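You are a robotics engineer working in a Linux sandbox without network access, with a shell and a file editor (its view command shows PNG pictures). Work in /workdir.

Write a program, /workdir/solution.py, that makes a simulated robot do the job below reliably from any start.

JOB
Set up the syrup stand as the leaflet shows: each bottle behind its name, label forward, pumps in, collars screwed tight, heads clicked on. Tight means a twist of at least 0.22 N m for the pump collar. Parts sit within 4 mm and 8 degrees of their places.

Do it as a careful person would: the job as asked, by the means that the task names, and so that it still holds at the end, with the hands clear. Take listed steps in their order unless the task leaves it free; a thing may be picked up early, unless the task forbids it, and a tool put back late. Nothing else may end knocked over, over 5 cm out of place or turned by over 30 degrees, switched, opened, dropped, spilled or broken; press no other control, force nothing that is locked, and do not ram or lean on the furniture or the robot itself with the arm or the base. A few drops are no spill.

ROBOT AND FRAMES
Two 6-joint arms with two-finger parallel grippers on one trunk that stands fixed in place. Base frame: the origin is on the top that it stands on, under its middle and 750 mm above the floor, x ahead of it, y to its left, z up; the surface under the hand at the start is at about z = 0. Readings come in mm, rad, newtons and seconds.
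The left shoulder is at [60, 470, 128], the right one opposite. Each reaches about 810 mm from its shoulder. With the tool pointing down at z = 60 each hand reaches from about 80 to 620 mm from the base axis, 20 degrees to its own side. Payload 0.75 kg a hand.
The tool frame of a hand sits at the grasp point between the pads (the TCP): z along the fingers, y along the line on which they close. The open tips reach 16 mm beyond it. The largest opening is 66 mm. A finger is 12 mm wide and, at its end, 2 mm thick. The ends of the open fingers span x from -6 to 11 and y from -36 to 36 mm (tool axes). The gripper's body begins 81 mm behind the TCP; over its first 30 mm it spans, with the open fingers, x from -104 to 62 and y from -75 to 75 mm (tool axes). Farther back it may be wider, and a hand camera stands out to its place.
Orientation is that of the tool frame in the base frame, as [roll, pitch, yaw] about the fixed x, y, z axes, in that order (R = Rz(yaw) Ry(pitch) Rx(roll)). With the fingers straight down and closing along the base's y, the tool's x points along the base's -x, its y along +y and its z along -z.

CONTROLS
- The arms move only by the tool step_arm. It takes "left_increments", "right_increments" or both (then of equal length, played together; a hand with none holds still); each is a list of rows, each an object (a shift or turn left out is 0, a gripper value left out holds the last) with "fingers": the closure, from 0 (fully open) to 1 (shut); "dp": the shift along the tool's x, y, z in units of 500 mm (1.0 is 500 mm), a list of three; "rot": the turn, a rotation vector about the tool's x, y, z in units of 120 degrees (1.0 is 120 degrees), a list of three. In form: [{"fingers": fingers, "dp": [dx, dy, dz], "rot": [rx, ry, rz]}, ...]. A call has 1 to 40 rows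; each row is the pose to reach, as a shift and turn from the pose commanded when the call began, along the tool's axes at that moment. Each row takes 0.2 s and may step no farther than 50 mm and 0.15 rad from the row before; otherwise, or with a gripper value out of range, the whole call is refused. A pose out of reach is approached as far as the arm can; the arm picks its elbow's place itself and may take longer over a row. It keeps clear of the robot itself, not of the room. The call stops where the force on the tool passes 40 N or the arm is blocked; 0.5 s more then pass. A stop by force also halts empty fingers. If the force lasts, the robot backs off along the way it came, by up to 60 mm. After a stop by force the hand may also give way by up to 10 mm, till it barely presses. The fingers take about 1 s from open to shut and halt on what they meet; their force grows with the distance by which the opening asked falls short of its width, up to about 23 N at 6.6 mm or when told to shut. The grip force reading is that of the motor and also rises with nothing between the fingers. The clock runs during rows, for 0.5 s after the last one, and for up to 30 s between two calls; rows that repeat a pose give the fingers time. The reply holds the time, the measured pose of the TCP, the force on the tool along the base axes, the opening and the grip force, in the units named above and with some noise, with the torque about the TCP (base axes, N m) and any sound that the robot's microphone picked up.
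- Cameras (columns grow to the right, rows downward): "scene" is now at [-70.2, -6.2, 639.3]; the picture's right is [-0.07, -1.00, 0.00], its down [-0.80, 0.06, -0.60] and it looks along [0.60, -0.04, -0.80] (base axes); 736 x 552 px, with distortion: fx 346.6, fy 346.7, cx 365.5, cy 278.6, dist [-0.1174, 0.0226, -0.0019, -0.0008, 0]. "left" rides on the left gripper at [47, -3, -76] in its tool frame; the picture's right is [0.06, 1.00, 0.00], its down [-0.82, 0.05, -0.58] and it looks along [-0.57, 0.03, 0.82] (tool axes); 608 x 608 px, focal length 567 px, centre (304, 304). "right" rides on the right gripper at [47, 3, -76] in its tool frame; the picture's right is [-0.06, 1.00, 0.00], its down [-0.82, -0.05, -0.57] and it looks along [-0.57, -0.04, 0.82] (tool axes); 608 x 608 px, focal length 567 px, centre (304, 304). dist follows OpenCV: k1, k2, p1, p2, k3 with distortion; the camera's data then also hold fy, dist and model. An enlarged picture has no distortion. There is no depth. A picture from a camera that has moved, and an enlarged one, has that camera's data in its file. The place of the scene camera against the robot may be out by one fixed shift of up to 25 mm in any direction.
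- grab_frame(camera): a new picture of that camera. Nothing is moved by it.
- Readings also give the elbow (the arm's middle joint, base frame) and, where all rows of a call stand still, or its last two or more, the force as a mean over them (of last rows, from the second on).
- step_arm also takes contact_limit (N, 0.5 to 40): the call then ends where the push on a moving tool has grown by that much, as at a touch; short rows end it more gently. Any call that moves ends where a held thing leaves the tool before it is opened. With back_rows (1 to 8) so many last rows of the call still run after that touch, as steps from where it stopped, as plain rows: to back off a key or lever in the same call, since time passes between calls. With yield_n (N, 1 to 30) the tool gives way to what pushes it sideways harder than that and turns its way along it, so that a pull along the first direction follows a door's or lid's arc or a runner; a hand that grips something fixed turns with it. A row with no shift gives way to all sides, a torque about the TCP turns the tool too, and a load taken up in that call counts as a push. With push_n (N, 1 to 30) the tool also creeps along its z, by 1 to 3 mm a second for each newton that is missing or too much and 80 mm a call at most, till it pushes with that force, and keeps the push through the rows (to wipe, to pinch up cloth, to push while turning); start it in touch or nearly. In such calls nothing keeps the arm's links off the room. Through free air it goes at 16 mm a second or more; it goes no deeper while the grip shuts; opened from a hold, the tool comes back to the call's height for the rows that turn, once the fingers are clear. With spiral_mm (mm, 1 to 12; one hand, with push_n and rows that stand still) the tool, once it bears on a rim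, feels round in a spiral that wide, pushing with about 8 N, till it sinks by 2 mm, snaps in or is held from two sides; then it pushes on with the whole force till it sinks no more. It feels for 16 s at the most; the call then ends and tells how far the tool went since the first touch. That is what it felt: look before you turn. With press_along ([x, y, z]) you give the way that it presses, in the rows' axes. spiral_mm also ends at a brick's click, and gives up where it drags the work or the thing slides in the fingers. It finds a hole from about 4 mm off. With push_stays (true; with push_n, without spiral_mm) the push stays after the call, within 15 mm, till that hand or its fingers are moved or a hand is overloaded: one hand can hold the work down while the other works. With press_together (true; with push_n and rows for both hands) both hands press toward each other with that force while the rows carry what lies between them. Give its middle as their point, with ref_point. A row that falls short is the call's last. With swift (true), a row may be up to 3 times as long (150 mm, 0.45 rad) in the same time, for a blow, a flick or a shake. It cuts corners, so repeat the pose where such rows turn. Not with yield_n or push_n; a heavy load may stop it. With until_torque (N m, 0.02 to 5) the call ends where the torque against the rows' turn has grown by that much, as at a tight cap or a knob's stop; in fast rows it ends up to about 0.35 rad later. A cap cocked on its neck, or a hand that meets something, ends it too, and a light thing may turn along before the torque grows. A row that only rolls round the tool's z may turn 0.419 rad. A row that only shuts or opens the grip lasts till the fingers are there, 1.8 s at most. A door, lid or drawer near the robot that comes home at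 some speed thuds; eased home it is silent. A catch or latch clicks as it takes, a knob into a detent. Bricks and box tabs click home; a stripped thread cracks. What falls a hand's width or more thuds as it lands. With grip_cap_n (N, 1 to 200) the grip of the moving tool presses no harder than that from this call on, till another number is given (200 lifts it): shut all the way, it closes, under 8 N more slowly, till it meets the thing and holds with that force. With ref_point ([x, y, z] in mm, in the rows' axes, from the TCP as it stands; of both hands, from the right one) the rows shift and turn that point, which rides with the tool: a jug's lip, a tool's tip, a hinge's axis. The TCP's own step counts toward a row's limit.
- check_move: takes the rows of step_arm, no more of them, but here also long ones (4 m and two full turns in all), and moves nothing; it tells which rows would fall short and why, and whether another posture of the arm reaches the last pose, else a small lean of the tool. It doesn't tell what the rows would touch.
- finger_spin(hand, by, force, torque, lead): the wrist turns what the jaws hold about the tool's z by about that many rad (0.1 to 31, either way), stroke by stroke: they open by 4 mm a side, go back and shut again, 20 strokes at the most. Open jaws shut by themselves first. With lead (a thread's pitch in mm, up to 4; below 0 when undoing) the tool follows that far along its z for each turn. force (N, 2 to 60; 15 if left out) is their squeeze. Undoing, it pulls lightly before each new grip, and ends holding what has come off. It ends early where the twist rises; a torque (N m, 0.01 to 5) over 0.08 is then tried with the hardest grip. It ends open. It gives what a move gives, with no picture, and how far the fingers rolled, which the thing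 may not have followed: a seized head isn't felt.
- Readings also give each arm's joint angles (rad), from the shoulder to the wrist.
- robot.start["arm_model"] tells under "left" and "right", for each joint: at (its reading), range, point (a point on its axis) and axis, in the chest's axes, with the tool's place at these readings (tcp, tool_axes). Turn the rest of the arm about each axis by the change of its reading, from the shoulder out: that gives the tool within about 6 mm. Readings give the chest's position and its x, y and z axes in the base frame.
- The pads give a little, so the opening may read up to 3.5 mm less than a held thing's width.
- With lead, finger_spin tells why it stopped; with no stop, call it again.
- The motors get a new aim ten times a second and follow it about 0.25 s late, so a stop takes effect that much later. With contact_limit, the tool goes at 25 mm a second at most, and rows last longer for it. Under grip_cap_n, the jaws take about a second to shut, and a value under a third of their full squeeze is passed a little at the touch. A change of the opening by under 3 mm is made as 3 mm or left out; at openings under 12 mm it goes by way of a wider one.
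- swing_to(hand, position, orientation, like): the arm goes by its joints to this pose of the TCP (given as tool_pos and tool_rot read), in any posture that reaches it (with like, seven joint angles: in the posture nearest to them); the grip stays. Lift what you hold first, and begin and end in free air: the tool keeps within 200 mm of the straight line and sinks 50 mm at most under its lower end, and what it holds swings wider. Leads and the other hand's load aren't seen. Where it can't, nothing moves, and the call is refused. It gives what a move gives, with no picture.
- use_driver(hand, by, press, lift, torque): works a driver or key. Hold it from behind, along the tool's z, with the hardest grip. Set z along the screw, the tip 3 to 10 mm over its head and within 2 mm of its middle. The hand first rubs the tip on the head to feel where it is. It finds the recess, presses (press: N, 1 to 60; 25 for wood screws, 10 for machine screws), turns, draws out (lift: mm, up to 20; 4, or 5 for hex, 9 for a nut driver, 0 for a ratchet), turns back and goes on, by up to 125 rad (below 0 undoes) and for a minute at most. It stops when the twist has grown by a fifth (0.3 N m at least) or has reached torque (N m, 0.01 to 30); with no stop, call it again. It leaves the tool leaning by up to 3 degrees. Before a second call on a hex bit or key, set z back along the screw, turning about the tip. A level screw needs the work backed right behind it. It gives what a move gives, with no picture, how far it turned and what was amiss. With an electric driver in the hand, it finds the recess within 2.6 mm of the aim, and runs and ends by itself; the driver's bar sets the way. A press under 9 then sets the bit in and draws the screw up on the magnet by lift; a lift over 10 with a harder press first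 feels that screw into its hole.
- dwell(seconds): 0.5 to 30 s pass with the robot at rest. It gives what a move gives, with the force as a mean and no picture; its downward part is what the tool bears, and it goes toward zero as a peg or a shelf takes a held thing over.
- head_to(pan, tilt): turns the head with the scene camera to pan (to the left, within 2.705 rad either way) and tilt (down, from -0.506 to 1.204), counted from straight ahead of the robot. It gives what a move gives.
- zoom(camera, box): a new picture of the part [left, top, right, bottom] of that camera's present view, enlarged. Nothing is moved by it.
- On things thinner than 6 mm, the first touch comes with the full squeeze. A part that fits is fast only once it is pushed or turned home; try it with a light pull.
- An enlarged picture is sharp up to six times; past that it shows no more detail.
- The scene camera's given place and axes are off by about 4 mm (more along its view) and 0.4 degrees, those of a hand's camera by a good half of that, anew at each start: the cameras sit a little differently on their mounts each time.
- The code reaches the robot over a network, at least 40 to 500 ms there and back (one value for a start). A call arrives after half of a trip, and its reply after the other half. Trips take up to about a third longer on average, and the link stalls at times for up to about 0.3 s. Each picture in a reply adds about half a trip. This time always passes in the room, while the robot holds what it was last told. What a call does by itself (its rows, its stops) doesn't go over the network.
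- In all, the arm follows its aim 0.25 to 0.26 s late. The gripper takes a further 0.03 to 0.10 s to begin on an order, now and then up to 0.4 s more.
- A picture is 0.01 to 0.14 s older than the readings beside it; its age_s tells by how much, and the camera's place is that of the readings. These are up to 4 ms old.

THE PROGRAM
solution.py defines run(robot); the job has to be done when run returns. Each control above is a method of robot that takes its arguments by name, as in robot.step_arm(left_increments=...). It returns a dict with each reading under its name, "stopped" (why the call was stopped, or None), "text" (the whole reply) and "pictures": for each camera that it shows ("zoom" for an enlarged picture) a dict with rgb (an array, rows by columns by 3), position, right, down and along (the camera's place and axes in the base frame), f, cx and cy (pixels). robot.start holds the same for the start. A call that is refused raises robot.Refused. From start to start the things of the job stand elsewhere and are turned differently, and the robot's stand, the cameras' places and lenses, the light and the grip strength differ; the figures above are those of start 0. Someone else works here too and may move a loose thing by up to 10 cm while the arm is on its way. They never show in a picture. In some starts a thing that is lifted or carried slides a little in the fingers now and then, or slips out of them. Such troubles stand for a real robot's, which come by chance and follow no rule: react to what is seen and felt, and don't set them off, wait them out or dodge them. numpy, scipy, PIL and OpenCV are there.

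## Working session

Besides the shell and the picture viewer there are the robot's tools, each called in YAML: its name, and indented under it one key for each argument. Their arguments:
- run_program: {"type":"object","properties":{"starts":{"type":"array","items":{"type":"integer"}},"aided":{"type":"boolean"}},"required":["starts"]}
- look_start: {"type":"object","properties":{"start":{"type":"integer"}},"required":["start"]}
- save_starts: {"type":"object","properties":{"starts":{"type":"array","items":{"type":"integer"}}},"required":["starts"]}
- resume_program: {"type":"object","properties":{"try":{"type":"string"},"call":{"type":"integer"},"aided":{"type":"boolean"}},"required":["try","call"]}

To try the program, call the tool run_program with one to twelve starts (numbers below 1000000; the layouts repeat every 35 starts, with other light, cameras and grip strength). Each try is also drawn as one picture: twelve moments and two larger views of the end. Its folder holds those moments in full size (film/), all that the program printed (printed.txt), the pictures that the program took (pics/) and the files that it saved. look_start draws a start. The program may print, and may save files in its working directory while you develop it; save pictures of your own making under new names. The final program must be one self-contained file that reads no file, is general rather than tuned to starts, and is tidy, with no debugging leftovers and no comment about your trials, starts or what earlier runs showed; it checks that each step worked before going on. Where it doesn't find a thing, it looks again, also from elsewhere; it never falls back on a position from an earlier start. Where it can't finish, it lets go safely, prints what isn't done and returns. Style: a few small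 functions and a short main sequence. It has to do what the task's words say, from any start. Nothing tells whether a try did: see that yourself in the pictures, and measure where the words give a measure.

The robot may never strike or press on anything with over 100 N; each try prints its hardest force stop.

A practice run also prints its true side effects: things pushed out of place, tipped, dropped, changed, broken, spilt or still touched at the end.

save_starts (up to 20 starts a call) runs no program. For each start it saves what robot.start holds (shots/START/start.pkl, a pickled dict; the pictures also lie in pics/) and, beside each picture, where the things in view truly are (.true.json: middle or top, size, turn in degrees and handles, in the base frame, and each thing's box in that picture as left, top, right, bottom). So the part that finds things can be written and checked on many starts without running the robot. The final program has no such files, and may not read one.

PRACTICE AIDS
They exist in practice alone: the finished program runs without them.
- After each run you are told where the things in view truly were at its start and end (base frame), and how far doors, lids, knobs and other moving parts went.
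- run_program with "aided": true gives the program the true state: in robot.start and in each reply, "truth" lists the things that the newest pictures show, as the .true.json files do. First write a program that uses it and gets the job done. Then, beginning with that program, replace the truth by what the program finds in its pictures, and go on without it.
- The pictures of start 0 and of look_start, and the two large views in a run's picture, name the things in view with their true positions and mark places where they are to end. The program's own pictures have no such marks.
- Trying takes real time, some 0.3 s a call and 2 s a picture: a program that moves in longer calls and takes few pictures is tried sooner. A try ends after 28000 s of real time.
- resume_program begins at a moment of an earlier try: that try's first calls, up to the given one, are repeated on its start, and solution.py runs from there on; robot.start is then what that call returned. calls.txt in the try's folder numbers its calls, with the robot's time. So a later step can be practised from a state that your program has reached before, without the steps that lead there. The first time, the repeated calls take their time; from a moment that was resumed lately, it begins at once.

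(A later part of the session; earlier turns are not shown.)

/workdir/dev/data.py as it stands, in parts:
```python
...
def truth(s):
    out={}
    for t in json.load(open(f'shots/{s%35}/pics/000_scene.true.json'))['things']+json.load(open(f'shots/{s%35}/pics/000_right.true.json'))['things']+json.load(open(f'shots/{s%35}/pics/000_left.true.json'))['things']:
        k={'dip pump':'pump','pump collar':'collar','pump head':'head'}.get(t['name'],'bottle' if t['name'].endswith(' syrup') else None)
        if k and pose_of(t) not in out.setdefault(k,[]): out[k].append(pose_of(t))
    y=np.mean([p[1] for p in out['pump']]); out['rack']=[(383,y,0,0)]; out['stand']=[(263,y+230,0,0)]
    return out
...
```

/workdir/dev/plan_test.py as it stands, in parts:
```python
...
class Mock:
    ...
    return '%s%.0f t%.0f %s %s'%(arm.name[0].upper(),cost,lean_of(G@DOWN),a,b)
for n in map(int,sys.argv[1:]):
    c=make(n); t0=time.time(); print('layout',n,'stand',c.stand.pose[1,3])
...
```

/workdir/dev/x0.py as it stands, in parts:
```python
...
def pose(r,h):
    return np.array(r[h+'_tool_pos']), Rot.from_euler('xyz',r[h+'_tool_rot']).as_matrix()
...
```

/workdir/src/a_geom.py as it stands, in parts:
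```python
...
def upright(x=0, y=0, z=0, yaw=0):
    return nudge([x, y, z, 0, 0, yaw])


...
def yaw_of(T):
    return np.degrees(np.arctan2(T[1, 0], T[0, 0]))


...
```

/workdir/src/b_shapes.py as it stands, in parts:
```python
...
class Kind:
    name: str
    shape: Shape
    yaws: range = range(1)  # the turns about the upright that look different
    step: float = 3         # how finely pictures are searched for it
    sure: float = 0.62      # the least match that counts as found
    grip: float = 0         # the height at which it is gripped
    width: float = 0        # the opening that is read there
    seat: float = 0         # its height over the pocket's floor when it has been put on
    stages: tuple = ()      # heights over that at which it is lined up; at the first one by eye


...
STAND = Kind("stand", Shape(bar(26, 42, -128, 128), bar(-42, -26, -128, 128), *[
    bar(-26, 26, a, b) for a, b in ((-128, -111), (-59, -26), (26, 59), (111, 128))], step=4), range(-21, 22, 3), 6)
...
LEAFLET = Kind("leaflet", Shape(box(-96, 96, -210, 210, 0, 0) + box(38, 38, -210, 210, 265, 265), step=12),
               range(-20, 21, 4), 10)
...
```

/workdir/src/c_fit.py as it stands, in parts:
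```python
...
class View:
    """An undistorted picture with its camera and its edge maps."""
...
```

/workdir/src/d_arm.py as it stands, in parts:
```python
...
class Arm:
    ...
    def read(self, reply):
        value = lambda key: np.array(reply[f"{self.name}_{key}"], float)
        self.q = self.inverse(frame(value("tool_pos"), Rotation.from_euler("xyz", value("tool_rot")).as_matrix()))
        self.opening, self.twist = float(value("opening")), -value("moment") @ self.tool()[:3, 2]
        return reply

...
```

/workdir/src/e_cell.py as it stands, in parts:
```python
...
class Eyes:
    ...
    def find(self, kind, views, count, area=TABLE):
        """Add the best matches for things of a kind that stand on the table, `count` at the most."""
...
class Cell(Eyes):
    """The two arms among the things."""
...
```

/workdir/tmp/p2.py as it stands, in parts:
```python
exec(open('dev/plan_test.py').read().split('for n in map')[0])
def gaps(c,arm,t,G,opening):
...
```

```bash
cd /workdir; cat > tmp/p3.py <<'E'
exec(open('dev/plan_test.py').read().split('for n in map')[0])
L={}
for n in range(35):
    c=Cell(Mock(n)); p=dict(c.robot.start['pictures']['scene'])
    K=np.array([[p['f'],0,p['cx']-.5],[0,p['fy'],p['cy']-.5],[0,0,1]]); K2=K.copy(); K2[1,1]=p['f']
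    p['rgb']=cv2.undistort(p['rgb'],K,np.array(p['dist']),None,K2); v=View(p)
    s=c.find(STAND,[v],1,((200,330),(-200,30))); l=c.find(LEAFLET,[v],1,((400,700),(-330,330)))
    if s and l:
        T=upright(*truth(n)['stand'][0])@inv(upright(*s[0].pose[:3,3]))@l[0].pose; L[n]=T; print(n,np.round(T[:2,3]),round(yaw_of(T)),round(s[0].quality,2),round(l[0].quality,2),end=' | ')
    else: print(n,'none',len(s),len(l),end=' | ')
pickle.dump(L,open('tmp/leaf.pkl','wb'))
E
python3 tmp/p3.py
```

```text
0 [571.  65.] -1 0.89 0.71 | 1 [559.  31.] 3 0.84 0.83 | 2 [561. -39.] -5 0.84 0.76 | 3 [551. 123.] 5 0.87 0.66 | 4 [558.  83.] -4 0.87 0.77 | 5 [ 580. -110.] 0 0.85 0.81 | 6 [556.  24.] 1 0.8 0.82 | 7 [563. -66.] 2 0.86 0.75 | 8 [566.  52.] -1 0.82 0.79 | 9 none 1 0 | 10 [563.  10.] -4 0.86 0.79 | 11 [558. -71.] 0 0.85 0.8 | 12 [570.  31.] -1 0.84 0.75 | 13 [576. -38.] -2 0.84 0.71 | 14 none 1 0 | 15 [547. -22.] 1 0.82 0.83 | 16 [587. -37.] -3 0.85 0.75 | 17 [581.  -4.] 0 0.84 0.83 | 18 [565. -62.] 4 0.81 0.65 | 19 [573. -12.] 2 0.83 0.76 | 20 [587. -95.] 1 0.83 0.76 | 21 [587. -28.] 0 0.83 0.84 | 22 [554. -85.] -5 0.86 0.69 | 23 [578. -49.] 0 0.85 0.85 | 24 [553.  -9.] 2 0.87 0.71 | 25 [561. -67.] 4 0.84 0.83 | 26 [510.  -7.] -4 0.84 0.82 | 27 [546. -91.] 5 0.85 0.71 | 28 [523. -23.] 0 0.86 0.71 | 29 [579. -88.] -2 0.86 0.8 | 30 [556. -53.] -4 0.85 0.74 | 31 [ 544. -140.] 1 0.85 0.79 | 32 [505.  46.] 17 0.85 0.76 | 33 [518.  41.] 14 0.83 0.65 | 34 [589. -97.] 3 0.87 0.77 | 
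```

```bash
cd /workdir; ls; wc -l src/*.py dev/*.py; cat build.sh; cat src/a_geom.py src/b_shapes.py
```

```text
__pycache__
build.sh
dev
old
pics
runs
shots
solution.py
src
start0
tmp
   80 src/a_geom.py
  154 src/b_shapes.py
  138 src/c_fit.py
  136 src/d_arm.py
  255 src/e_cell.py
  257 src/f_job.py
   25 dev/data.py
   10 dev/e1.py
   28 dev/e10.py
   13 dev/e11.py
   35 dev/e2.py
   34 dev/e3.py
   38 dev/e4.py
   15 dev/e5.py
   14 dev/e6.py
   11 dev/e7.py
   70 dev/e8.py
   16 dev/e9.py
   82 dev/edge0.py
   28 dev/kin0.py
   21 dev/meas.py
   32 dev/plan_test.py
   29 dev/rec.py
   17 dev/tools.py
   46 dev/trace.py
  118 dev/vis0.py
   37 dev/x0.py
 1739 total
#!/bin/bash
cd /workdir
if [ "$1" = final ]; then cat src/*.py > solution.py; else cat src/*.py dev/rec.py dev/trace.py > solution.py; fi
python3 -m py_compile solution.py && wc -l solution.py
from dataclasses import dataclass, field
from itertools import product

import cv2
import numpy as np
from numpy.linalg import inv, norm
from scipy.optimize import linear_sum_assignment
from scipy.spatial import ConvexHull
from scipy.spatial.transform import Rotation


class Trouble(Exception):
    """A step did not work out."""


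# ---------------------------------------------------------------- frames (mm, degrees)

def frame(p=(0, 0, 0), R=np.eye(3)):
    T = np.zeros(np.broadcast_shapes(np.shape(p)[:-1], R.shape[:-2]) + (4, 4))
    T[..., :3, :3], T[..., :3, 3], T[..., 3, 3] = R, p, 1
    return T


def nudge(x):
    """Frame from a shift and a rotation vector."""
    return frame(x[:3], cv2.Rodrigues(np.radians(x[3:6]))[0])


def upright(x=0, y=0, z=0, yaw=0):
    return nudge([x, y, z, 0, 0, yaw])


def raised(T, dz):
    return upright(z=dz) @ T


def at_least(T, z):
    """The poses, raised to height z where they are lower."""
    return frame(np.maximum(T[..., :3, 3], [-np.inf, -np.inf, z]), T[..., :3, :3])


def apart(A, B):
    """Distance between two poses, seen from above."""
    return norm((A - B)[..., :2, 3], axis=-1)


def grid(*ranges):
    return np.array(list(product(*[np.arange(*r) for r in ranges])), float)


def apply(T, P):
    return (np.asarray(P) @ T[..., :3, :3].swapaxes(-1, -2)) + (T[:3, 3] if T.ndim == 2 else T[:, None, :3, 3])


def rotvec(T):
    return Rotation.from_matrix(T[..., :3, :3]).as_rotvec()


def yaw_of(T):
    return np.degrees(np.arctan2(T[1, 0], T[0, 0]))


def lean_of(T):
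    return np.degrees(np.arccos(np.clip(T[2, 2], -1, 1)))


def wrap(angle):
    return (angle + 180) % 360 - 180


def spread_of(*sigmas):
    return np.diag(np.square(np.hstack(sigmas).astype(float)))


DOWN = nudge([0, 0, 0, 0, 180, 0])


def hand_pose(p, yaw, tilt=0):
    """Tool pose whose camera looks towards `yaw`, with the fingers tilted that way by `tilt`."""
    return upright(*p, yaw) @ nudge([0, 0, 0, 0, -tilt, 0]) @ DOWN


# ---------------------------------------------------------------- shapes

def box(x0, x1, y0, y1, z0, z1):
    return [(x, y, z) for x in (x0, x1) for y in (y0, y1) for z in (z0, z1)]


def lathe(*profile, n=36):
    a = np.arange(n) * 2 * np.pi / n
    return np.vstack([np.c_[r * np.cos(a), r * np.sin(a), np.full(n, z)] for r, z in profile])


class Shape:
    """A union of convex pieces, with sample points along their edges.

    `lines` are seen but hide nothing; `blanks` are solid but show no edges."""

    def __init__(self, *pieces, lines=(), blanks=(), step=3.0):
        self.planes = [np.unique(ConvexHull(pts).equations.round(4), axis=0) for pts in (*pieces, *blanks)]
        rows = []
        for pts in map(np.array, (*pieces, *lines)):
            hull = ConvexHull(pts)
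            for i, others in enumerate(hull.neighbors):
                for j in others[others > i]:
                    n1, n2 = hull.equations[[i, j], :3]
                    if n1 @ n2 < 0.99999:
                        a, b = pts[np.intersect1d(hull.simplices[i], hull.simplices[j])]
                        size = norm(b - a)
                        n = max(1, round(size / step))
                        rows += [np.r_[a + (b - a) * (k + 0.5) / n, (b - a) / size, n1, n2, size / n / step]
                                 for k in range(n)]
        self.points, self.along, self.n1, self.n2, weight = np.split(np.array(rows), [3, 6, 9, 12], axis=1)
        self.weight = weight[:, 0]
        self.crease = (self.n1 * self.n2).sum(1) < 0.94
        self.sparse = self.points[np.unique(self.points // 14, axis=0, return_index=True)[1]]

    def hides(self, P, eye):
        """Which of the points are hidden from `eye` by this shape."""
        hidden = np.zeros(len(P), bool)
        for planes in self.planes:
            start, rate = P @ planes[:, :3].T + planes[:, 3] + 0.15, (eye - P) @ planes[:, :3].T
            t = -start / np.where(np.abs(rate) < 1e-9, 1e-9, rate)
            enter, leave = np.where(rate <= -1e-9, t, 0).max(1), np.where(rate > -1e-9, t, 1).min(1)
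            hidden |= np.maximum(enter, 0) < np.minimum(leave, 1)
        return hidden

    def outline(self, eye):
        """Indices of the edge points that show from `eye`."""
        front1, front2 = (((eye - self.points) * n).sum(1) > 0 for n in (self.n1, self.n2))
        i = np.flatnonzero((front1 != front2) | (front1 & self.crease))
        return i[~self.hides(self.points[i], eye)]

    def distance(self, P, far=70):
        """Lower bound of the distance from each point to the shape."""
        d = np.full(P.shape[:-1], float(far))
        near = ((P > self.sparse.min(0) - far) & (P < self.sparse.max(0) + far)).all(-1)
        d[near] = np.min([(P[near] @ planes[:, :3].T + planes[:, 3]).max(-1) for planes in self.planes], axis=0)
        return d


def bar(x0, x1, y0, y1):
    return box(x0, x1, y0, y1, 10, 31) + box(x0 + 2, x1 - 2, y0 + 2, y1 - 2, 31, 34)


def ring(r, z):
    return lathe((r, z), (0, z - 0.05))


def pipe(a, b):
    turn = Rotation.align_vectors([np.subtract(b, a)], [[0, 0, 1]])[0].as_matrix()
    return apply(frame(a, turn), lathe((3, 0), (3, norm(np.subtract(b, a))), n=20))


def rounded(corners, r):
    ball = lathe(*[(r * np.cos(a), r * np.sin(a)) for a in np.linspace(-1.5, 1.5, 11)], n=20)
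    return np.vstack([ball + corner for corner in corners])


def finger(side):
    return [(x * wide, side * y, z) for z, wide, ys in ((18, 7.5, (0, 2)), (-4, 14, (0, 9)), (-56, 29, (6, 31)))
            for x in (-1, 1) for y in ys]


def hand_balls(opening):
    """The hand as balls (x, y, z, radius) in the tool's frame."""
    fingers = [(x * wide, side * (opening / 2 + out), z, r) for x, side in product((-1, 1), repeat=2) for z, wide, out, r
               in ((13, 4, 2, 3), (2, 6, 4.5, 4.5), (-14, 9, 8.5, 7), (-34, 12, 13.5, 9.5), (-58, 14, 19, 13))]
    rail = [(x, y, -88, 20) for x in (-12, 12) for y in (-58, -20, 20, 58)]
    body = [(48, 0, -84, 18), (-85, 0, -110, 34), (-50, 0, -120, 25), (0, 0, -135, 40), (0, 0, -185, 40)]
    return np.array(fingers + rail + body)


# ---------------------------------------------------------------- the things of the job

@dataclass(eq=False)
class Kind:
    name: str
    shape: Shape
    yaws: range = range(1)  # the turns about the upright that look different
    step: float = 3         # how finely pictures are searched for it
    sure: float = 0.62      # the least match that counts as found
    grip: float = 0         # the height at which it is gripped
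    width: float = 0        # the opening that is read there
    seat: float = 0         # its height over the pocket's floor when it has been put on
    stages: tuple = ()      # heights over that at which it is lined up; at the first one by eye


@dataclass(eq=False)
class Thing:
    kind: Kind
    pose: np.ndarray
    quality: float = 1      # how well it matched the picture it was found in
    hue: float = 0
    faces: dict = field(default_factory=dict)  # of a bottle: how much each face seen looked like the label


@dataclass(eq=False)
class Slot:
    y: float
    hue: float
    parts: list = field(default_factory=list)
    done: int = 0


STAND = Kind("stand", Shape(bar(26, 42, -128, 128), bar(-42, -26, -128, 128), *[
    bar(-26, 26, a, b) for a, b in ((-128, -111), (-59, -26), (26, 59), (111, 128))], step=4), range(-21, 22, 3), 6)
RACK = Kind("rack", Shape(box(-20, 20, -85, 85, 110, 124), box(-20, 20, -85, -75, 0, 110),
                          box(-20, 20, 75, 85, 0, 110), step=5), range(-20, 21, 5), 6)
LEAFLET = Kind("leaflet", Shape(box(-96, 96, -210, 210, 0, 0) + box(38, 38, -210, 210, 265, 265), step=12),
               range(-20, 21, 4), 10)
BOTTLE = Kind("bottle", Shape(rounded(box(-20.7, 20.7, -20.7, 20.7, 4.3, 98.7), 3.3),
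                              blanks=[lathe((13, 102), (13, 131.8), n=12)],
                              lines=[ring(13, 132), ring(9, 132), ring(20.5, 103),
                                     box(-24.1, 24.1, -24.1, 24.1, 97, 97) + [(0, 0, 96.9)]]),
              range(0, 90, 10), 4, grip=121, width=26, seat=0, stages=(45, 28))
PUMP = Kind("pump", Shape(lathe((13, 0), (13, 2)), lathe((6.5, 2), (6.5, 22), (5.5, 24)),
                          lathe((4, 24), (4, 33), (3, 34)), lathe((8, 0), (8, -30), (4, -40)),
                          lathe((3, -40), (3, -115), (1.5, -118)), step=2),
            grip=14.5, width=12, seat=132, stages=(132, 124, 45))
COLLAR = Kind("collar", Shape(lathe((17, 0), (17, 15), (12.5, 17.6), (7.2, 19)), step=2),
              sure=0.73, grip=12, width=33, seat=128, stages=(72, 42, 22))
HEAD = Kind("head", Shape(lathe((11.5, 0), (11.5, 12)), lathe((11.5, 12), (13, 17), (13, 19), (12, 20)),
                          pipe((10, 0, 15.5), (38, 0, 15.5)), pipe((37, 0, 16), (44, 0, 9.5)), step=2),
            range(0, 360, 10), sure=0.73, grip=12.5, width=23, seat=156, stages=(45, 14))
ARM_BASE = Kind("arm base", Shape(apply(upright(yaw=22.5), lathe((110, 0), (110, 10), n=8)),
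                                  lathe((68, 0), (68, 130), n=12), step=20))
MAST = Kind("mast", Shape(lathe((55, 0), (55, 15), n=12),
                          box(-25, 25, -25, 25, 0, 0) + box(-100, -45, -25, 25, 400, 400), step=20))
LABEL = Shape(lines=[box(25, 25, -19, 19, 38, 80) + [(24.9, 0, 60)]], step=2)
FINGERS = {side: Shape(finger(side)) for side in (-1, 1)}

TABLE = ((20, 500), (-500, 370))  # where things are looked for
TIGHT_SEAT = 121.5                # a screwed-down collar's height over the pocket's floor
```

```bash
cd /workdir; cat src/c_fit.py src/d_arm.py
```

```text
# ---------------------------------------------------------------- fitting shapes to pictures

def sample(image, uv):
    return cv2.remap(image, np.float32(uv), None, cv2.INTER_LINEAR)


class View:
    """An undistorted picture with its camera and its edge maps."""

    def __init__(self, picture):
        self.rgb, self.f = picture["rgb"], picture["f"]
        self.centre = np.array([picture["cx"], picture["cy"]]) - 0.5
        axes = np.array([picture["right"], picture["down"], picture["along"]]).T
        self.pose = frame(picture["position"], Rotation.from_matrix(axes).as_matrix())
        level = np.log(cv2.GaussianBlur(np.float32(self.rgb), (0, 0), 0.8) + 15)
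        self.gx, self.gy = cv2.Sobel(level, -1, 1, 0) / 8, cv2.Sobel(level, -1, 0, 1) / 8
        self.fingers, self.blockers, self.maps = [], [], {}

    def pixels(self, Q):
        """Pixels of points given in the camera's frame."""
        return Q[..., :2] / np.maximum(Q[..., 2:], 1) * self.f + self.centre

    def shows(self, Q):
        """Which points, given in the camera's frame, are in the picture and not hidden."""
        uv = self.pixels(Q)
        ok = (uv > 3).all(-1) & (uv < np.array(self.rgb.shape[1::-1]) - 4).all(-1) & (Q[..., 2] > 20)
        for shape, T in self.fingers + self.blockers:
            M = inv(T) @ self.pose
            ok[ok] = ~shape.hides(apply(M, Q[ok]), M[:3, 3])
        return ok

    def colours(self, T, P):
        """Colours (0..1) at the points P of a thing that stands at T."""
        return sample(self.rgb, self.pixels(apply(inv(self.pose) @ T, P))[None])[0] / np.float32(255)

    def tint(self, T, P):
        """Hue and saturation at those points."""
        return cv2.cvtColor(np.median(self.colours(T, P), 0)[None, None], cv2.COLOR_RGB2HSV)[0, 0, :2]

    def edges(self, blur):
        """Edge strength (0..1) for eight directions, widened by `blur` pixels."""
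        if blur not in self.maps:
            if blur:
                disc = cv2.getStructuringElement(cv2.MORPH_ELLIPSE, (blur | 1, blur | 1))
                maps = [cv2.GaussianBlur(cv2.dilate(m, disc), (0, 0), 0.6 * blur) for m in self.edges(0)]
            else:
                g = [np.sqrt(np.square(self.gx * np.cos(a) + self.gy * np.sin(a)).mean(2))
                     for a in np.arange(8) * np.pi / 8]
                maps = [1 - 1 / (1 + np.square(np.maximum(g[k] - g[k - 4], 0) / 0.02)) for k in range(8)]
            self.maps[blur] = np.float32(maps)
            self.maps[blur][:, [0, -1]] = self.maps[blur][:, :, [0, -1]] = 0
        return self.maps[blur]

    def edge_at(self, blur, u, v, normal):
        maps = self.edges(blur)
        way = np.round(np.arctan2(normal[..., 1], normal[..., 0]) * 8 / np.pi).astype(int) % 8
        return maps[way, (v + 0.5).astype(int).clip(0, maps.shape[1] - 1),
                    (u + 0.5).astype(int).clip(0, maps.shape[2] - 1)]

    def trace(self, shape, M, i):
        """Pixels and normals of some edge points of a shape that stands at M in the camera's frame."""
        uv = self.pixels(apply(M, shape.points[i]))
        t = self.pixels(apply(M, shape.points[i] + shape.along[i])) - uv
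        return uv, t[:, ::-1] * [1, -1] / (norm(t, axis=1, keepdims=True) + 1e-9)


def linearise(shape, view, to_camera, x, root):
    """The outline's pixels, their normals, their change with the whitened unknowns, and their weights."""
    M = to_camera(x)
    i = shape.outline(inv(M)[:3, 3])
    i = i[view.shows(apply(M, shape.points[i]))]
    uv, normal = view.trace(shape, M, i)
    moved = [view.pixels(apply(to_camera(x + 1e-3 * column), shape.points[i])) for column in root.T]
    return uv, normal, (np.stack(moved, -1) - uv[..., None]) * 1e3, shape.weight[i]


def search(view, uv, normal, J, weight, z0, blurs, size=1500):
    """Coarse-to-fine random search for the step that lays the outline on edges."""
    rng, n = np.random.default_rng(0), len(z0)
    tries = np.vstack([np.zeros(n), 1.2 * rng.normal(size=(3 * size, n)) - z0])
    motion = np.einsum("nia,nib->ab", J, J) / len(J)
    for blur in blurs:
        u, v = (uv[:, k, None] + J[:, k] @ tries.T for k in (0, 1))
        score = weight @ view.edge_at(blur, u, v, normal[:, None]) / weight.sum() - 0.004 * np.square(tries + z0).sum(1)
        best = tries[np.argsort(-score)[:size // 15]]
        jitter = np.linalg.cholesky(inv(4 * np.eye(n) + motion * min(n, 6) / max(blur, 1) ** 2))
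        tries = np.vstack([best, np.repeat(best, 14, 0) + rng.normal(size=(14 * len(best), n)) @ jitter.T])
    return best[0]


def snap(view, uv, normal, J, weight, z0, reach):
    """Robust least-squares step onto the nearest edges; also its information and the outline's support."""
    s = np.linspace(-reach, reach, 33)
    at = uv[:, None] + s[:, None] * normal[:, None]
    g = np.square(sample(view.gx, at) * normal[:, None, :1] + sample(view.gy, at) * normal[:, None, 1:]).mean(2)
    strength = ((g > np.roll(g, 1, 1)) & (g >= np.roll(g, -1, 1)) & (np.abs(s) < reach)) * g / (g + 0.015 ** 2)
    j = (strength * np.exp(-2 * (s / reach) ** 2)).argmax(1)
    found, A, z = weight * strength[np.arange(len(j)), j], np.einsum("ni,nia->na", normal, J), np.zeros(len(z0))
    for _ in range(6):
        miss = s[j] - A @ z
        w = found / (1 + (4 * miss / reach) ** 2) / 1.5 ** 2
        info = A.T @ (A * w[:, None]) + np.eye(len(z))
        z = np.linalg.solve(info, A.T @ (w * s[j]) - z0)
    return z, info, found[np.abs(miss) < 0.6 * reach].sum() / weight.sum()


def fit(shape, view, to_camera, x0, spread, rough=((9, 9, 5, 5), (3, 3, 0, 0))):
    """Unknowns near x0 for which `to_camera(x)` lays the shape on the view; their spread; the support (0..1)."""
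    root, z = np.linalg.cholesky(spread), np.zeros(len(x0))
    for stage in (*rough, 4, 3, 2.5, 2):
        outline = linearise(shape, view, to_camera, x0 + root @ z, root)
        if outline[3].sum() < 10:
            return x0, spread, 0.0
        if stage in rough:
            z += search(view, *outline, z, stage)
        else:
            step, info, support = snap(view, *outline, z, stage)
            z += step
    return x0 + root @ z, root @ inv(info) @ root.T, support


def scan(shape, view, spots, yaws, step):
    """Rows (score, x, y, z, yaw) that tell how well the shape, stood on each spot, lies on the view's edges."""
    rows, to_camera, tiles = [np.zeros((0, 5))], inv(view.pose), spots // (25 * step)
    for tile in np.unique(tiles, axis=0):
        here = spots[(tiles == tile).all(1)]
        middle = here.mean(0)
        shifts = np.float32((here - middle) @ view.pose[:3, :3])
        blur, scores = int(np.clip(step * view.f / apply(to_camera, middle)[2], 3, 15)) | 1, []
        for yaw in yaws:
            M = to_camera @ upright(*middle, yaw)
            i = shape.outline(inv(M)[:3, 3])
            u, v = view.pixels(np.float32(apply(M, shape.points[i])) + shifts[:, None]).T
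            scores.append(np.average(view.edge_at(blur, u, v, view.trace(shape, M, i)[1][:, None]), 0, shape.weight[i]))
        rows.append(np.c_[np.max(scores, 0), here, np.take(yaws, np.argmax(scores, 0))])
    return np.vstack(rows)


# ---------------------------------------------------------------- arms

UPPER_ARM, ELBOW_OFFSET, FOREARM, WRIST = 305.94, 0.1974, 300.0, 199.7
JOINT_RANGE = np.array([[-3.0, -1.75, 0.45, -2.9, 0.25, -2.95], [3.0, 1.18, 3.05, 2.9, 2.15, 2.95]])
SAG, DEAD_BAND = np.array([0, 15, 6, 0, 1, 0]) / 1000, np.array([2.5, 8, 5, 2, 2, 2]) / 1000


class Arm:
    """One arm, moved in true poses: its readings are corrected by `error`, which is found by eye."""

    def __init__(self, robot, name):
        self.robot, self.name = robot, name
        self.shoulder = np.add(robot.start["arm_model"][name]["point"][1], robot.start["chest position"])
        # joint offsets, camera mount, arm base
        self.error = np.zeros(18)
        self.spread = spread_of([1.5, 1, 1, 4, 2, 1.5], [2] * 3, [0.3] * 3, [12, 12, 3], [0.3] * 3)
        self.way = np.zeros(6)
        self.load = self.held = self.origin = None  # the part in the hand, its pose there, and where it was taken
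        self.read(robot.start)
        self.mount = inv(self.forward(self.q)) @ View(robot.start["pictures"][name]).pose

    def forward(self, q):
        """Tool poses as read, for joint angles."""
        waist, upper, fore = q[..., 0], q[..., 1] + ELBOW_OFFSET, q[..., 1] + q[..., 2]
        out, up = (UPPER_ARM * f(upper) + FOREARM * f(fore) for f in (np.sin, np.cos))
        R = (Rotation.from_euler("ZY", np.stack([waist, fore], -1)) * Rotation.from_euler("ZYZ", q[..., 3:])).as_matrix()
        return frame(self.shoulder + np.stack([out * np.cos(waist), out * np.sin(waist), up], -1) + WRIST * R[..., 2], R)

    def inverse(self, T):
        """Joint angles for tool poses as read."""
        x, y, z = (T[..., :3, 3] - WRIST * T[..., :3, 2] - self.shoulder).T
        bend = np.arccos(np.clip((x * x + y * y + z * z - UPPER_ARM ** 2 - FOREARM ** 2) / (2 * UPPER_ARM * FOREARM), -1, 1))
        upper = np.arctan2(np.hypot(x, y), z) - np.arctan2(FOREARM * np.sin(bend), UPPER_ARM + FOREARM * np.cos(bend))
        waist = np.arctan2(y, x)
        wrist = Rotation.from_euler("ZY", np.stack([waist, upper + bend], -1)).inv() * Rotation.from_matrix(T[..., :3, :3])
        return np.concatenate([np.stack([waist, upper - ELBOW_OFFSET, bend + ELBOW_OFFSET], -1), wrist.as_euler("ZYZ")], -1)

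    def base(self, error=None):
        return frame(self.shoulder) @ nudge((self.error if error is None else error)[12:]) @ frame(-self.shoulder)

    def tool(self, q=None, error=None):
        q, error = self.q if q is None else q, self.error if error is None else error
        return self.base(error) @ self.forward(q + np.radians(error[:6]))

    def camera(self, q=None, error=None):
        return self.tool(q, error) @ self.mount @ nudge((self.error if error is None else error)[6:12])

    def joints(self, T):
        """Joint readings at which the tool truly is at T."""
        return self.inverse(inv(self.base()) @ T) - np.radians(self.error[:6])

    def room(self, T):
        """How far (rad) the joints are from their ends."""
        q = self.joints(T)
        return np.minimum(q - JOINT_RANGE[0], JOINT_RANGE[1] - q).min(-1)

    def bearing(self, T):
        """The direction from the shoulder to a pose."""
        return np.degrees(np.arctan2(*(T[:3, 3] - self.shoulder)[1::-1]))

    def line(self, poses, step=30):
        """Poses, one a row, on straight lines through the given ones, easing in and out."""
        marks = []
        for T in poses:
            yaw, *lean = Rotation.from_matrix((T @ DOWN)[:3, :3]).as_euler("ZYX", degrees=True)
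            marks.append(np.r_[T[:3, 3], self.bearing(T) + wrap(yaw - self.bearing(T)), lean])
        rows = []
        for a, b in zip(marks, marks[1:]):
            size = max(norm((b - a)[:3]) / step, np.abs(b - a)[3:].sum() / 5.5)
            n = int(size + min(size, 2)) + 1
            speed = np.minimum(np.minimum(np.arange(n), np.arange(n)[::-1]) + 1, 3)
            rows += list(a + np.outer(speed.cumsum() / speed.sum(), b - a))
        rows = np.array(rows)
        return frame(rows[:, :3], Rotation.from_euler("ZYX", rows[:, 3:], degrees=True).as_matrix()) @ DOWN

    def read(self, reply):
        value = lambda key: np.array(reply[f"{self.name}_{key}"], float)
        self.q = self.inverse(frame(value("tool_pos"), Rotation.from_euler("xyz", value("tool_rot")).as_matrix()))
        self.opening, self.twist = float(value("opening")), -value("moment") @ self.tool()[:3, 2]
        return reply

    def rows(self, path):
        """Rows that lead through true poses; a joint that turns round is led across its dead band."""
        way, mark = self.way, self.q
        aims = [mark - SAG + way * DEAD_BAND]
        for q in self.joints(path):
            moved = np.abs(q - mark) > 0.002
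            way, mark = np.where(moved, np.sign(q - mark), way), np.where(moved, q, mark)
            aims.append(q - SAG + way * DEAD_BAND)
        aims = self.forward(np.array(aims))
        return [{"dp": (D[:3, 3] / 500).tolist(), "rot": (rotvec(D) / np.radians(120)).tolist()}
                for D in inv(aims[0]) @ aims[1:]], way

    def play(self, rows, **options):
        return self.read(self.robot.step_arm(**{self.name + "_increments": rows}, **options))

    def follow(self, path, **options):
        if self.room(path).min() < -0.04:
            raise Trouble(f"the {self.name} arm cannot reach")
        for part in np.array_split(path, len(path) // 39 + 1):
            rows, self.way = self.rows(part)
            reply = self.play(rows + rows[-1:], **options)
            if reply["stopped"]:
                break
        return reply

    def move(self, T, step=30, **options):
        return self.follow(self.line([self.tool(), T], step), **options)

    def settle(self, T, within=0.6, tries=6):
        """Creep up on T until the readings say that the tool is there."""
        for _ in range(tries):
            D = inv(self.tool()) @ T
            if max(norm(D[:3, 3]), 60 * norm(rotvec(D))) < within:
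                break
            self.move(T, 10)

    def grip(self, opening, **options):
        """Set the fingers' opening; 0 shuts them on what is between."""
        return self.play([{"fingers": float(np.clip(1 - opening / 66, 0, 1))}] * 2, **options)

    def roll(self, by, **options):
        """Turn the hand about its own axis (rad)."""
        n = int(abs(by) / 0.4) + 1
        return self.play([{"rot": [0, 0, np.degrees(by) * (k + 1) / n / 120]} for k in range(n)], **options)

    def look(self):
        view = View(self.robot.grab_frame(camera=self.name)["pictures"][self.name])
        view.q = self.inverse(view.pose @ inv(self.mount))
        view.pose, tool = self.camera(view.q), self.tool(view.q)
        view.fingers = [(shape, tool @ upright(y=side * self.opening / 2)) for side, shape in FINGERS.items()]
        if self.load:
            self.load.pose = tool @ self.held
        return view
```

```bash
cd /workdir; cat src/e_cell.py
```

```text
# ---------------------------------------------------------------- knowing where things are

FIXED = 0.01  # the spread of what is not to be fitted


class Eyes:
    """What is on the table, in a frame whose heights count from the stand's foot."""

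    def __init__(self, robot):
        self.robot, self.arms = robot, [Arm(robot, "left"), Arm(robot, "right")]
        self.things, self.slots, self.sunk, self.scene, self.stand = [], [], 0, None, None

    def others(self, *skip):
        """Shapes and poses of everything known but `skip`, the robot's own feet included."""
        feet = [(ARM_BASE.shape, arm.base() @ upright(*arm.shoulder[:2])) for arm in self.arms]
        return feet + [(MAST.shape, upright())] + [(t.kind.shape, t.pose) for t in self.things if t not in skip]

    def loose(self, kind):
        placed = [part for slot in self.slots for part in slot.parts]
        return [t for t in self.things if t.kind is kind and t not in placed]

    def missing(self, kind):
        return 3 - sum(t.kind is kind for t in self.things)

    def seat(self, slot, height=0):
        """A pose over a pocket's floor, with x towards the name plate."""
        return self.stand.pose @ upright(0, slot.y, 10 + height, 180)

    def zoom(self, corners):
        """An enlarged scene picture that takes in the given points."""
        uv = self.scene.pixels(apply(inv(self.scene.pose), corners))
        limits = np.r_[uv.min(0).clip(0), np.minimum(uv.max(0), self.scene.rgb.shape[1::-1])]
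        view = View(self.robot.zoom(camera="scene", box=[int(x) for x in limits])["pictures"]["zoom"])
        view.pose = raised(view.pose, -self.sunk)
        return view

    def locate(self, view, thing, sigmas, shape=None, **options):
        """The pose near the thing's own that matches the view best, and its support; turns are about its grip."""
        view.blockers, grip = self.others(thing), upright(z=thing.kind.grip)
        if len(thing.kind.yaws) == 1:
            sigmas = (*sigmas[:5], FIXED)
        moved = lambda x: thing.pose @ grip @ nudge(x) @ inv(grip)
        x, _, support = fit(shape or thing.kind.shape, view, lambda x: inv(view.pose) @ moved(x),
                            np.zeros(6), spread_of(sigmas), **options)
        return moved(x), support

    def in_sight(self, view, thing, points):
        view.blockers = self.others(thing)
        return view.shows(apply(inv(view.pose) @ thing.pose, points)).mean() > 0.7

    def find(self, kind, views, count, area=TABLE):
        """Add the best matches for things of a kind that stand on the table, `count` at the most."""
        found, top = [], [0, 0, 0.75 * kind.shape.sparse[:, 2].max()]
        for view in views:
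            view.blockers, spots = self.others(), grid(*[(*side, kind.step) for side in area], (1,))
            spots = spots[view.shows(apply(inv(view.pose), spots + top))]
            rows = scan(kind.shape, view, spots, kind.yaws, kind.step)
            for score, *spot, yaw in rows[np.argsort(-rows[:, 0])][:400]:
                if score < kind.sure - 0.1:
                    break
                view.blockers, thing = self.others(), Thing(kind, upright(*spot, yaw))
                if all(apart(t.pose, thing.pose) > 25 + kind.width for t in found) \
                        and view.shows(apply(inv(view.pose), [np.add(spot, top)]))[0]:
                    thing.pose, support = self.locate(view, thing, (kind.step, kind.step, 1.5, FIXED, FIXED, 4))
                    thing.quality = (score + support) / 2 * self.colour_fits(view, thing)
                    found.append(thing)
                    if thing.quality > kind.sure:
                        self.things.append(thing)
        best = sorted((t for t in found if t in self.things), key=lambda t: -t.quality)[:count]
        self.things = [t for t in self.things if t not in found] + best
        return best

    @staticmethod
    def colour_fits(view, thing):
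        """Note a bottle's hue; a collar has to be golden."""
        if thing.kind is BOTTLE:
            thing.hue = view.tint(thing.pose, box(-20, 20, -20, 20, 101, 101) + box(-23, 23, -18, 18, 99, 99))[0]
        if thing.kind is COLLAR:
            hue, saturation = view.tint(thing.pose, lathe((11, 18), (14, 16), n=12))
            return 28 < hue < 85 and saturation > 0.22
        return True

    def read_faces(self, view, bottle):
        """Note for each face that shows how much it looks like the label: a pale, sharp-edged field under a band."""
        patch = grid((25, 26), (-14, 15, 2), (44, 93, 2))
        for yaw in range(0, 360, 90):
            eye = apply(inv(bottle.pose @ upright(yaw=yaw)), view.pose[:3, 3]) - (25, 0, 60)
            points = apply(upright(yaw=yaw), patch)
            if eye[0] > 0.2 * norm(eye) and self.in_sight(view, bottle, points):
                face = inv(view.pose) @ bottle.pose @ upright(yaw=yaw)
                pale = np.log(view.colours(bottle.pose, points).min(1) + 0.04)
                contrast = np.median(pale[patch[:, 2] < 77]) - np.percentile(pale[patch[:, 2] > 77], 25)
                _, _, support = fit(LABEL, view, lambda x: face @ nudge(x), np.zeros(6),
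                                    spread_of(0.5, 0.7, 0.7, [FIXED] * 3), ())
                bottle.faces[yaw] = max(support * min(contrast / 0.7, 1), bottle.faces.get(yaw, 0))

    def find_furniture(self):
        """Find the stand, which sets the heights and names the slots, the rack with its pumps, and the leaflet."""
        self.robot.head_to(pan=0, tilt=1.05)
        self.scene = View(self.robot.grab_frame(camera="scene")["pictures"]["scene"])
        whole = self.zoom(box(0, 650, -520, 400, 0, 270))
        if not self.find(STAND, [whole], 1):
            raise Trouble("the stand is not to be seen")
        self.stand = self.things[-1]
        close = self.zoom(apply(self.stand.pose, box(-60, 60, -150, 150, 0, 34)))
        pose, _ = self.locate(close, self.stand, (5, 5, 12, FIXED, FIXED, 1))
        self.slots = [Slot(y, close.tint(pose, grid((-42, -41), (y + 23, y + 30), (14, 24)))[0]) for y in (-85, 0, 85)]
        self.sunk = pose[2, 3]
        self.stand.pose, whole.pose = raised(pose, -self.sunk), raised(whole.pose, -self.sunk)
        self.find(LEAFLET, [whole], 1, ((400, 700), (-330, 330)))
        if not self.find(RACK, [whole], 1):
            raise Trouble("the rack is not to be seen")
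        self.things += [Thing(PUMP, self.things[-1].pose @ upright(0, y, 124)) for y in (-55, 0, 55)]

    def find_parts(self):
        """Forget the loose parts that have gone from their places and look for all that are missing."""
        views = [self.zoom(box(*TABLE[0], *side, 0, 140)) for side in ((-70, TABLE[1][1]), (TABLE[1][0], -40))]
        for kind in (BOTTLE, COLLAR, HEAD):
            for thing in self.loose(kind):
                seen = [view for view in views if self.in_sight(view, thing, kind.shape.sparse)]
                if seen and max(self.locate(view, thing, (2, 2, 2, FIXED, FIXED, 2))[1] for view in seen) < 0.62:
                    self.things.remove(thing)
        for kind in (BOTTLE, COLLAR, HEAD):
            if self.missing(kind):
                self.find(kind, views, self.missing(kind))


# ---------------------------------------------------------------- planning moves

CRUISE, HOVER, BLOCKED = 215, 45, 1e4  # the hand's least height under way; its distance for a last look; a cost
TILTS, YAWS = np.array([0, 15, -15, 30, -30, 45]), np.arange(0, 360, 15)
GAP = 24                               # how much wider than a part the fingers open


def grasps(kind):
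    """Tool poses in a part's frame, for each tilt and yaw; the fingers leave a head's spout free."""
    yaws = YAWS[np.abs((YAWS + 90) % 180 - 90) <= 30] if kind is HEAD else YAWS
    return np.array([[hand_pose([0, 0, kind.grip], yaw, tilt) @ upright(z=-8) for yaw in yaws] for tilt in TILTS])


class Cell(Eyes):
    """The two arms among the things."""

    def cost(self, arm, poses, opening, skip=(), loaded=False, margin=22):
        """A penalty for each tool pose that comes near a thing or the end of a joint."""
        balls = hand_balls(opening)
        if loaded:
            balls = np.vstack([balls, np.pad(apply(arm.held, arm.load.kind.shape.sparse), ((0, 0), (0, 1)))])
        P = apply(poses, balls[:, :3])
        gap = np.min([(shape.distance(apply(inv(T), P)) - balls[:, 3]).min(1)
                      for shape, T in self.others(arm.load, *skip)], 0)
        room = arm.room(poses)
        return (np.square(np.maximum(margin - gap, 0)) / 15 + np.square(np.maximum(0.35 - room, 0)) * 300
                + BLOCKED * ((gap < 0.5) | (room < 0)))

    def site_cost(self, arm, kind, site, G):
        """The penalty for taking or leaving a part at `site` with each of the grasps G."""
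        T = (site @ G).reshape(-1, 4, 4)
        own = [t for t in self.things if t.kind.grip and apart(t.pose, site) < 15]
        poses = (T, T @ upright(z=-HOVER), at_least(raised(T, kind.stages[0]), CRUISE))
        return sum(self.cost(arm, P, kind.width + GAP, own) for P in poses).reshape(G.shape[:-2])

    def plan(self, thing, start, goal):
        """Cost, arm and grasp of the best way for one hand to bring a part from start to goal."""
        options, G = [], grasps(thing.kind)
        for arm in self.arms:
            take, leave = (self.site_cost(arm, thing.kind, site, G) for site in (start, goal))
            if len(thing.kind.yaws) == 1:
                leave = leave.min(1, keepdims=True)
            total = take + leave + 0.8 * np.abs(TILTS)[:, None]
            options.append((total.min(), arm, G.reshape(-1, 4, 4)[total.argmin()]))
        return min(options, key=lambda option: option[0])

    def halfway(self, thing, goal):
        """Cost and pose of the best free place on the table for passing a part from hand to hand."""
        spots = grid((130, 431, 20), (-160, 161, 20), (10, 11))
        free = np.min([shape.distance(apply(inv(T), spots)) for shape, T in self.others(thing)], 0) > 52
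        spots = sorted(spots[free], key=lambda p: max(norm(p - arm.shoulder) for arm in self.arms))[:5]
        sites = [upright(x, y, 0, yaw) for x, y, _ in spots for yaw in (180, 135, 225)]
        costs = [self.plan(thing, thing.pose, site)[0] + self.plan(thing, site, goal)[0] for site in sites]
        return (min(costs), sites[np.argmin(costs)]) if sites else (BLOCKED, None)

    def route(self, arm, T):
        """The best path to T: up, across, by way of one more point if need be, and down."""
        start, options = arm.tool(), []
        low = arm.load and arm.load.kind is BOTTLE
        floor = max(start[2, 3], T[2, 3]) if low else CRUISE
        direct = arm.line([start, T])
        middle = direct[len(direct) // 2]
        shifts = sorted(grid((-180, 181, 45), (-180, 181, 45)), key=norm)
        for shift, z in product(shifts, floor + np.array([0, 15, 45, 90])):
            detour = norm(shift) + z - floor
            if options and min(cost for cost, _ in options) < detour / 3:
                continue
            via = [upright(*shift) @ middle] if shift.any() else []
            path = arm.line([start, *at_least(np.array([start, *via, T]), z), T])
            options.append((self.cost(arm, path, arm.opening, loaded=bool(arm.load)).sum() + detour / 3, path))
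        cost, path = min(options, key=lambda option: option[0])
        if cost > BLOCKED:
            raise Trouble(f"there is no free way for the {arm.name} hand")
        return path

    def park(self, *arms):
        for arm in arms or self.arms:
            T = hand_pose([320, np.sign(arm.shoulder[1]) * 480, 280], 0)
            if apart(arm.tool(), T) > 30 or arm.tool()[2, 3] < 250:
                arm.follow(self.route(arm, T))

    def travel(self, arm, T):
        self.park(*[other for other in self.arms if other is not arm])
        if arm.follow(self.route(arm, T))["stopped"] or norm((arm.tool() - T)[:3, 3]) > 20:
            raise Trouble(f"the {arm.name} hand was stopped on its way")

    def observe(self, point, yaw, tilt=0, arms=None):
        """Look at a point with a hand's camera, as nearly towards `yaw` as the arms allow."""
        options, turns = [], grid((-90, 91, 15), (-30, 46, 15))
        for arm in arms or self.arms:
            poses = np.array([hand_pose([0, 0, CRUISE], yaw + turn, lean) for turn, lean in turns])
            eye, axis = (poses @ arm.mount)[:, :3, 3], (poses @ arm.mount)[:, :3, 2]
            poses[:, :3, 3] += point - eye - axis * (point[2] - eye[:, 2:]) / axis[:, 2:]
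            cost = self.cost(arm, poses, 66, margin=40) + 0.5 * np.abs(turns - (0, tilt)).sum(1)
            options.append((cost.min(), arm, poses[cost.argmin()]))
        _, arm, T = min(options, key=lambda option: option[0])
        self.travel(arm, T)
        return arm.look()

    def calibrate(self, arm):
        """Learn how far the arm's readings are off, from views of the stand."""
        side, good = np.sign(arm.shoulder[1]), 0
        for turn, tilt, along in ((0, 0, 40), (65, 0, 0), (20, 15, 60), (-45, 30, 40), (-25, -15, 0), (-110, 0, 60)):
            point = apply(self.stand.pose, [0, side * along, 20])
            view = self.observe(point, arm.bearing(self.stand.pose) + side * turn, tilt, [arm])
            view.blockers = self.others(self.stand)
            *found, support = fit(STAND.shape, view, lambda error: inv(arm.camera(view.q, error)) @ self.stand.pose,
                                  arm.error, arm.spread + spread_of([0.03] * 6, [0] * 12))
            if support > 0.6:
                arm.error, arm.spread, good = *found, good + 1
        if good < 3:
            raise Trouble(f"the {arm.name} hand's camera does not make out the stand")

    def survey(self):
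        self.park()
        self.find_parts()

    def seek(self, kind):
        """The loose parts of a kind; if some are missing, they are looked for with the hands' cameras too."""
        for point in grid((400, 100, -130), (-400, 330, 140), (10, 11)):
            if self.missing(kind) and kind is not PUMP:
                arm = self.arms[int(point[1] < 0)]
                self.find(kind, [self.observe(point, arm.bearing(frame(point)), arms=[arm])], self.missing(kind))
        if not self.loose(kind):
            raise Trouble(f"no {kind.name} is to be found")
        return self.loose(kind)
```

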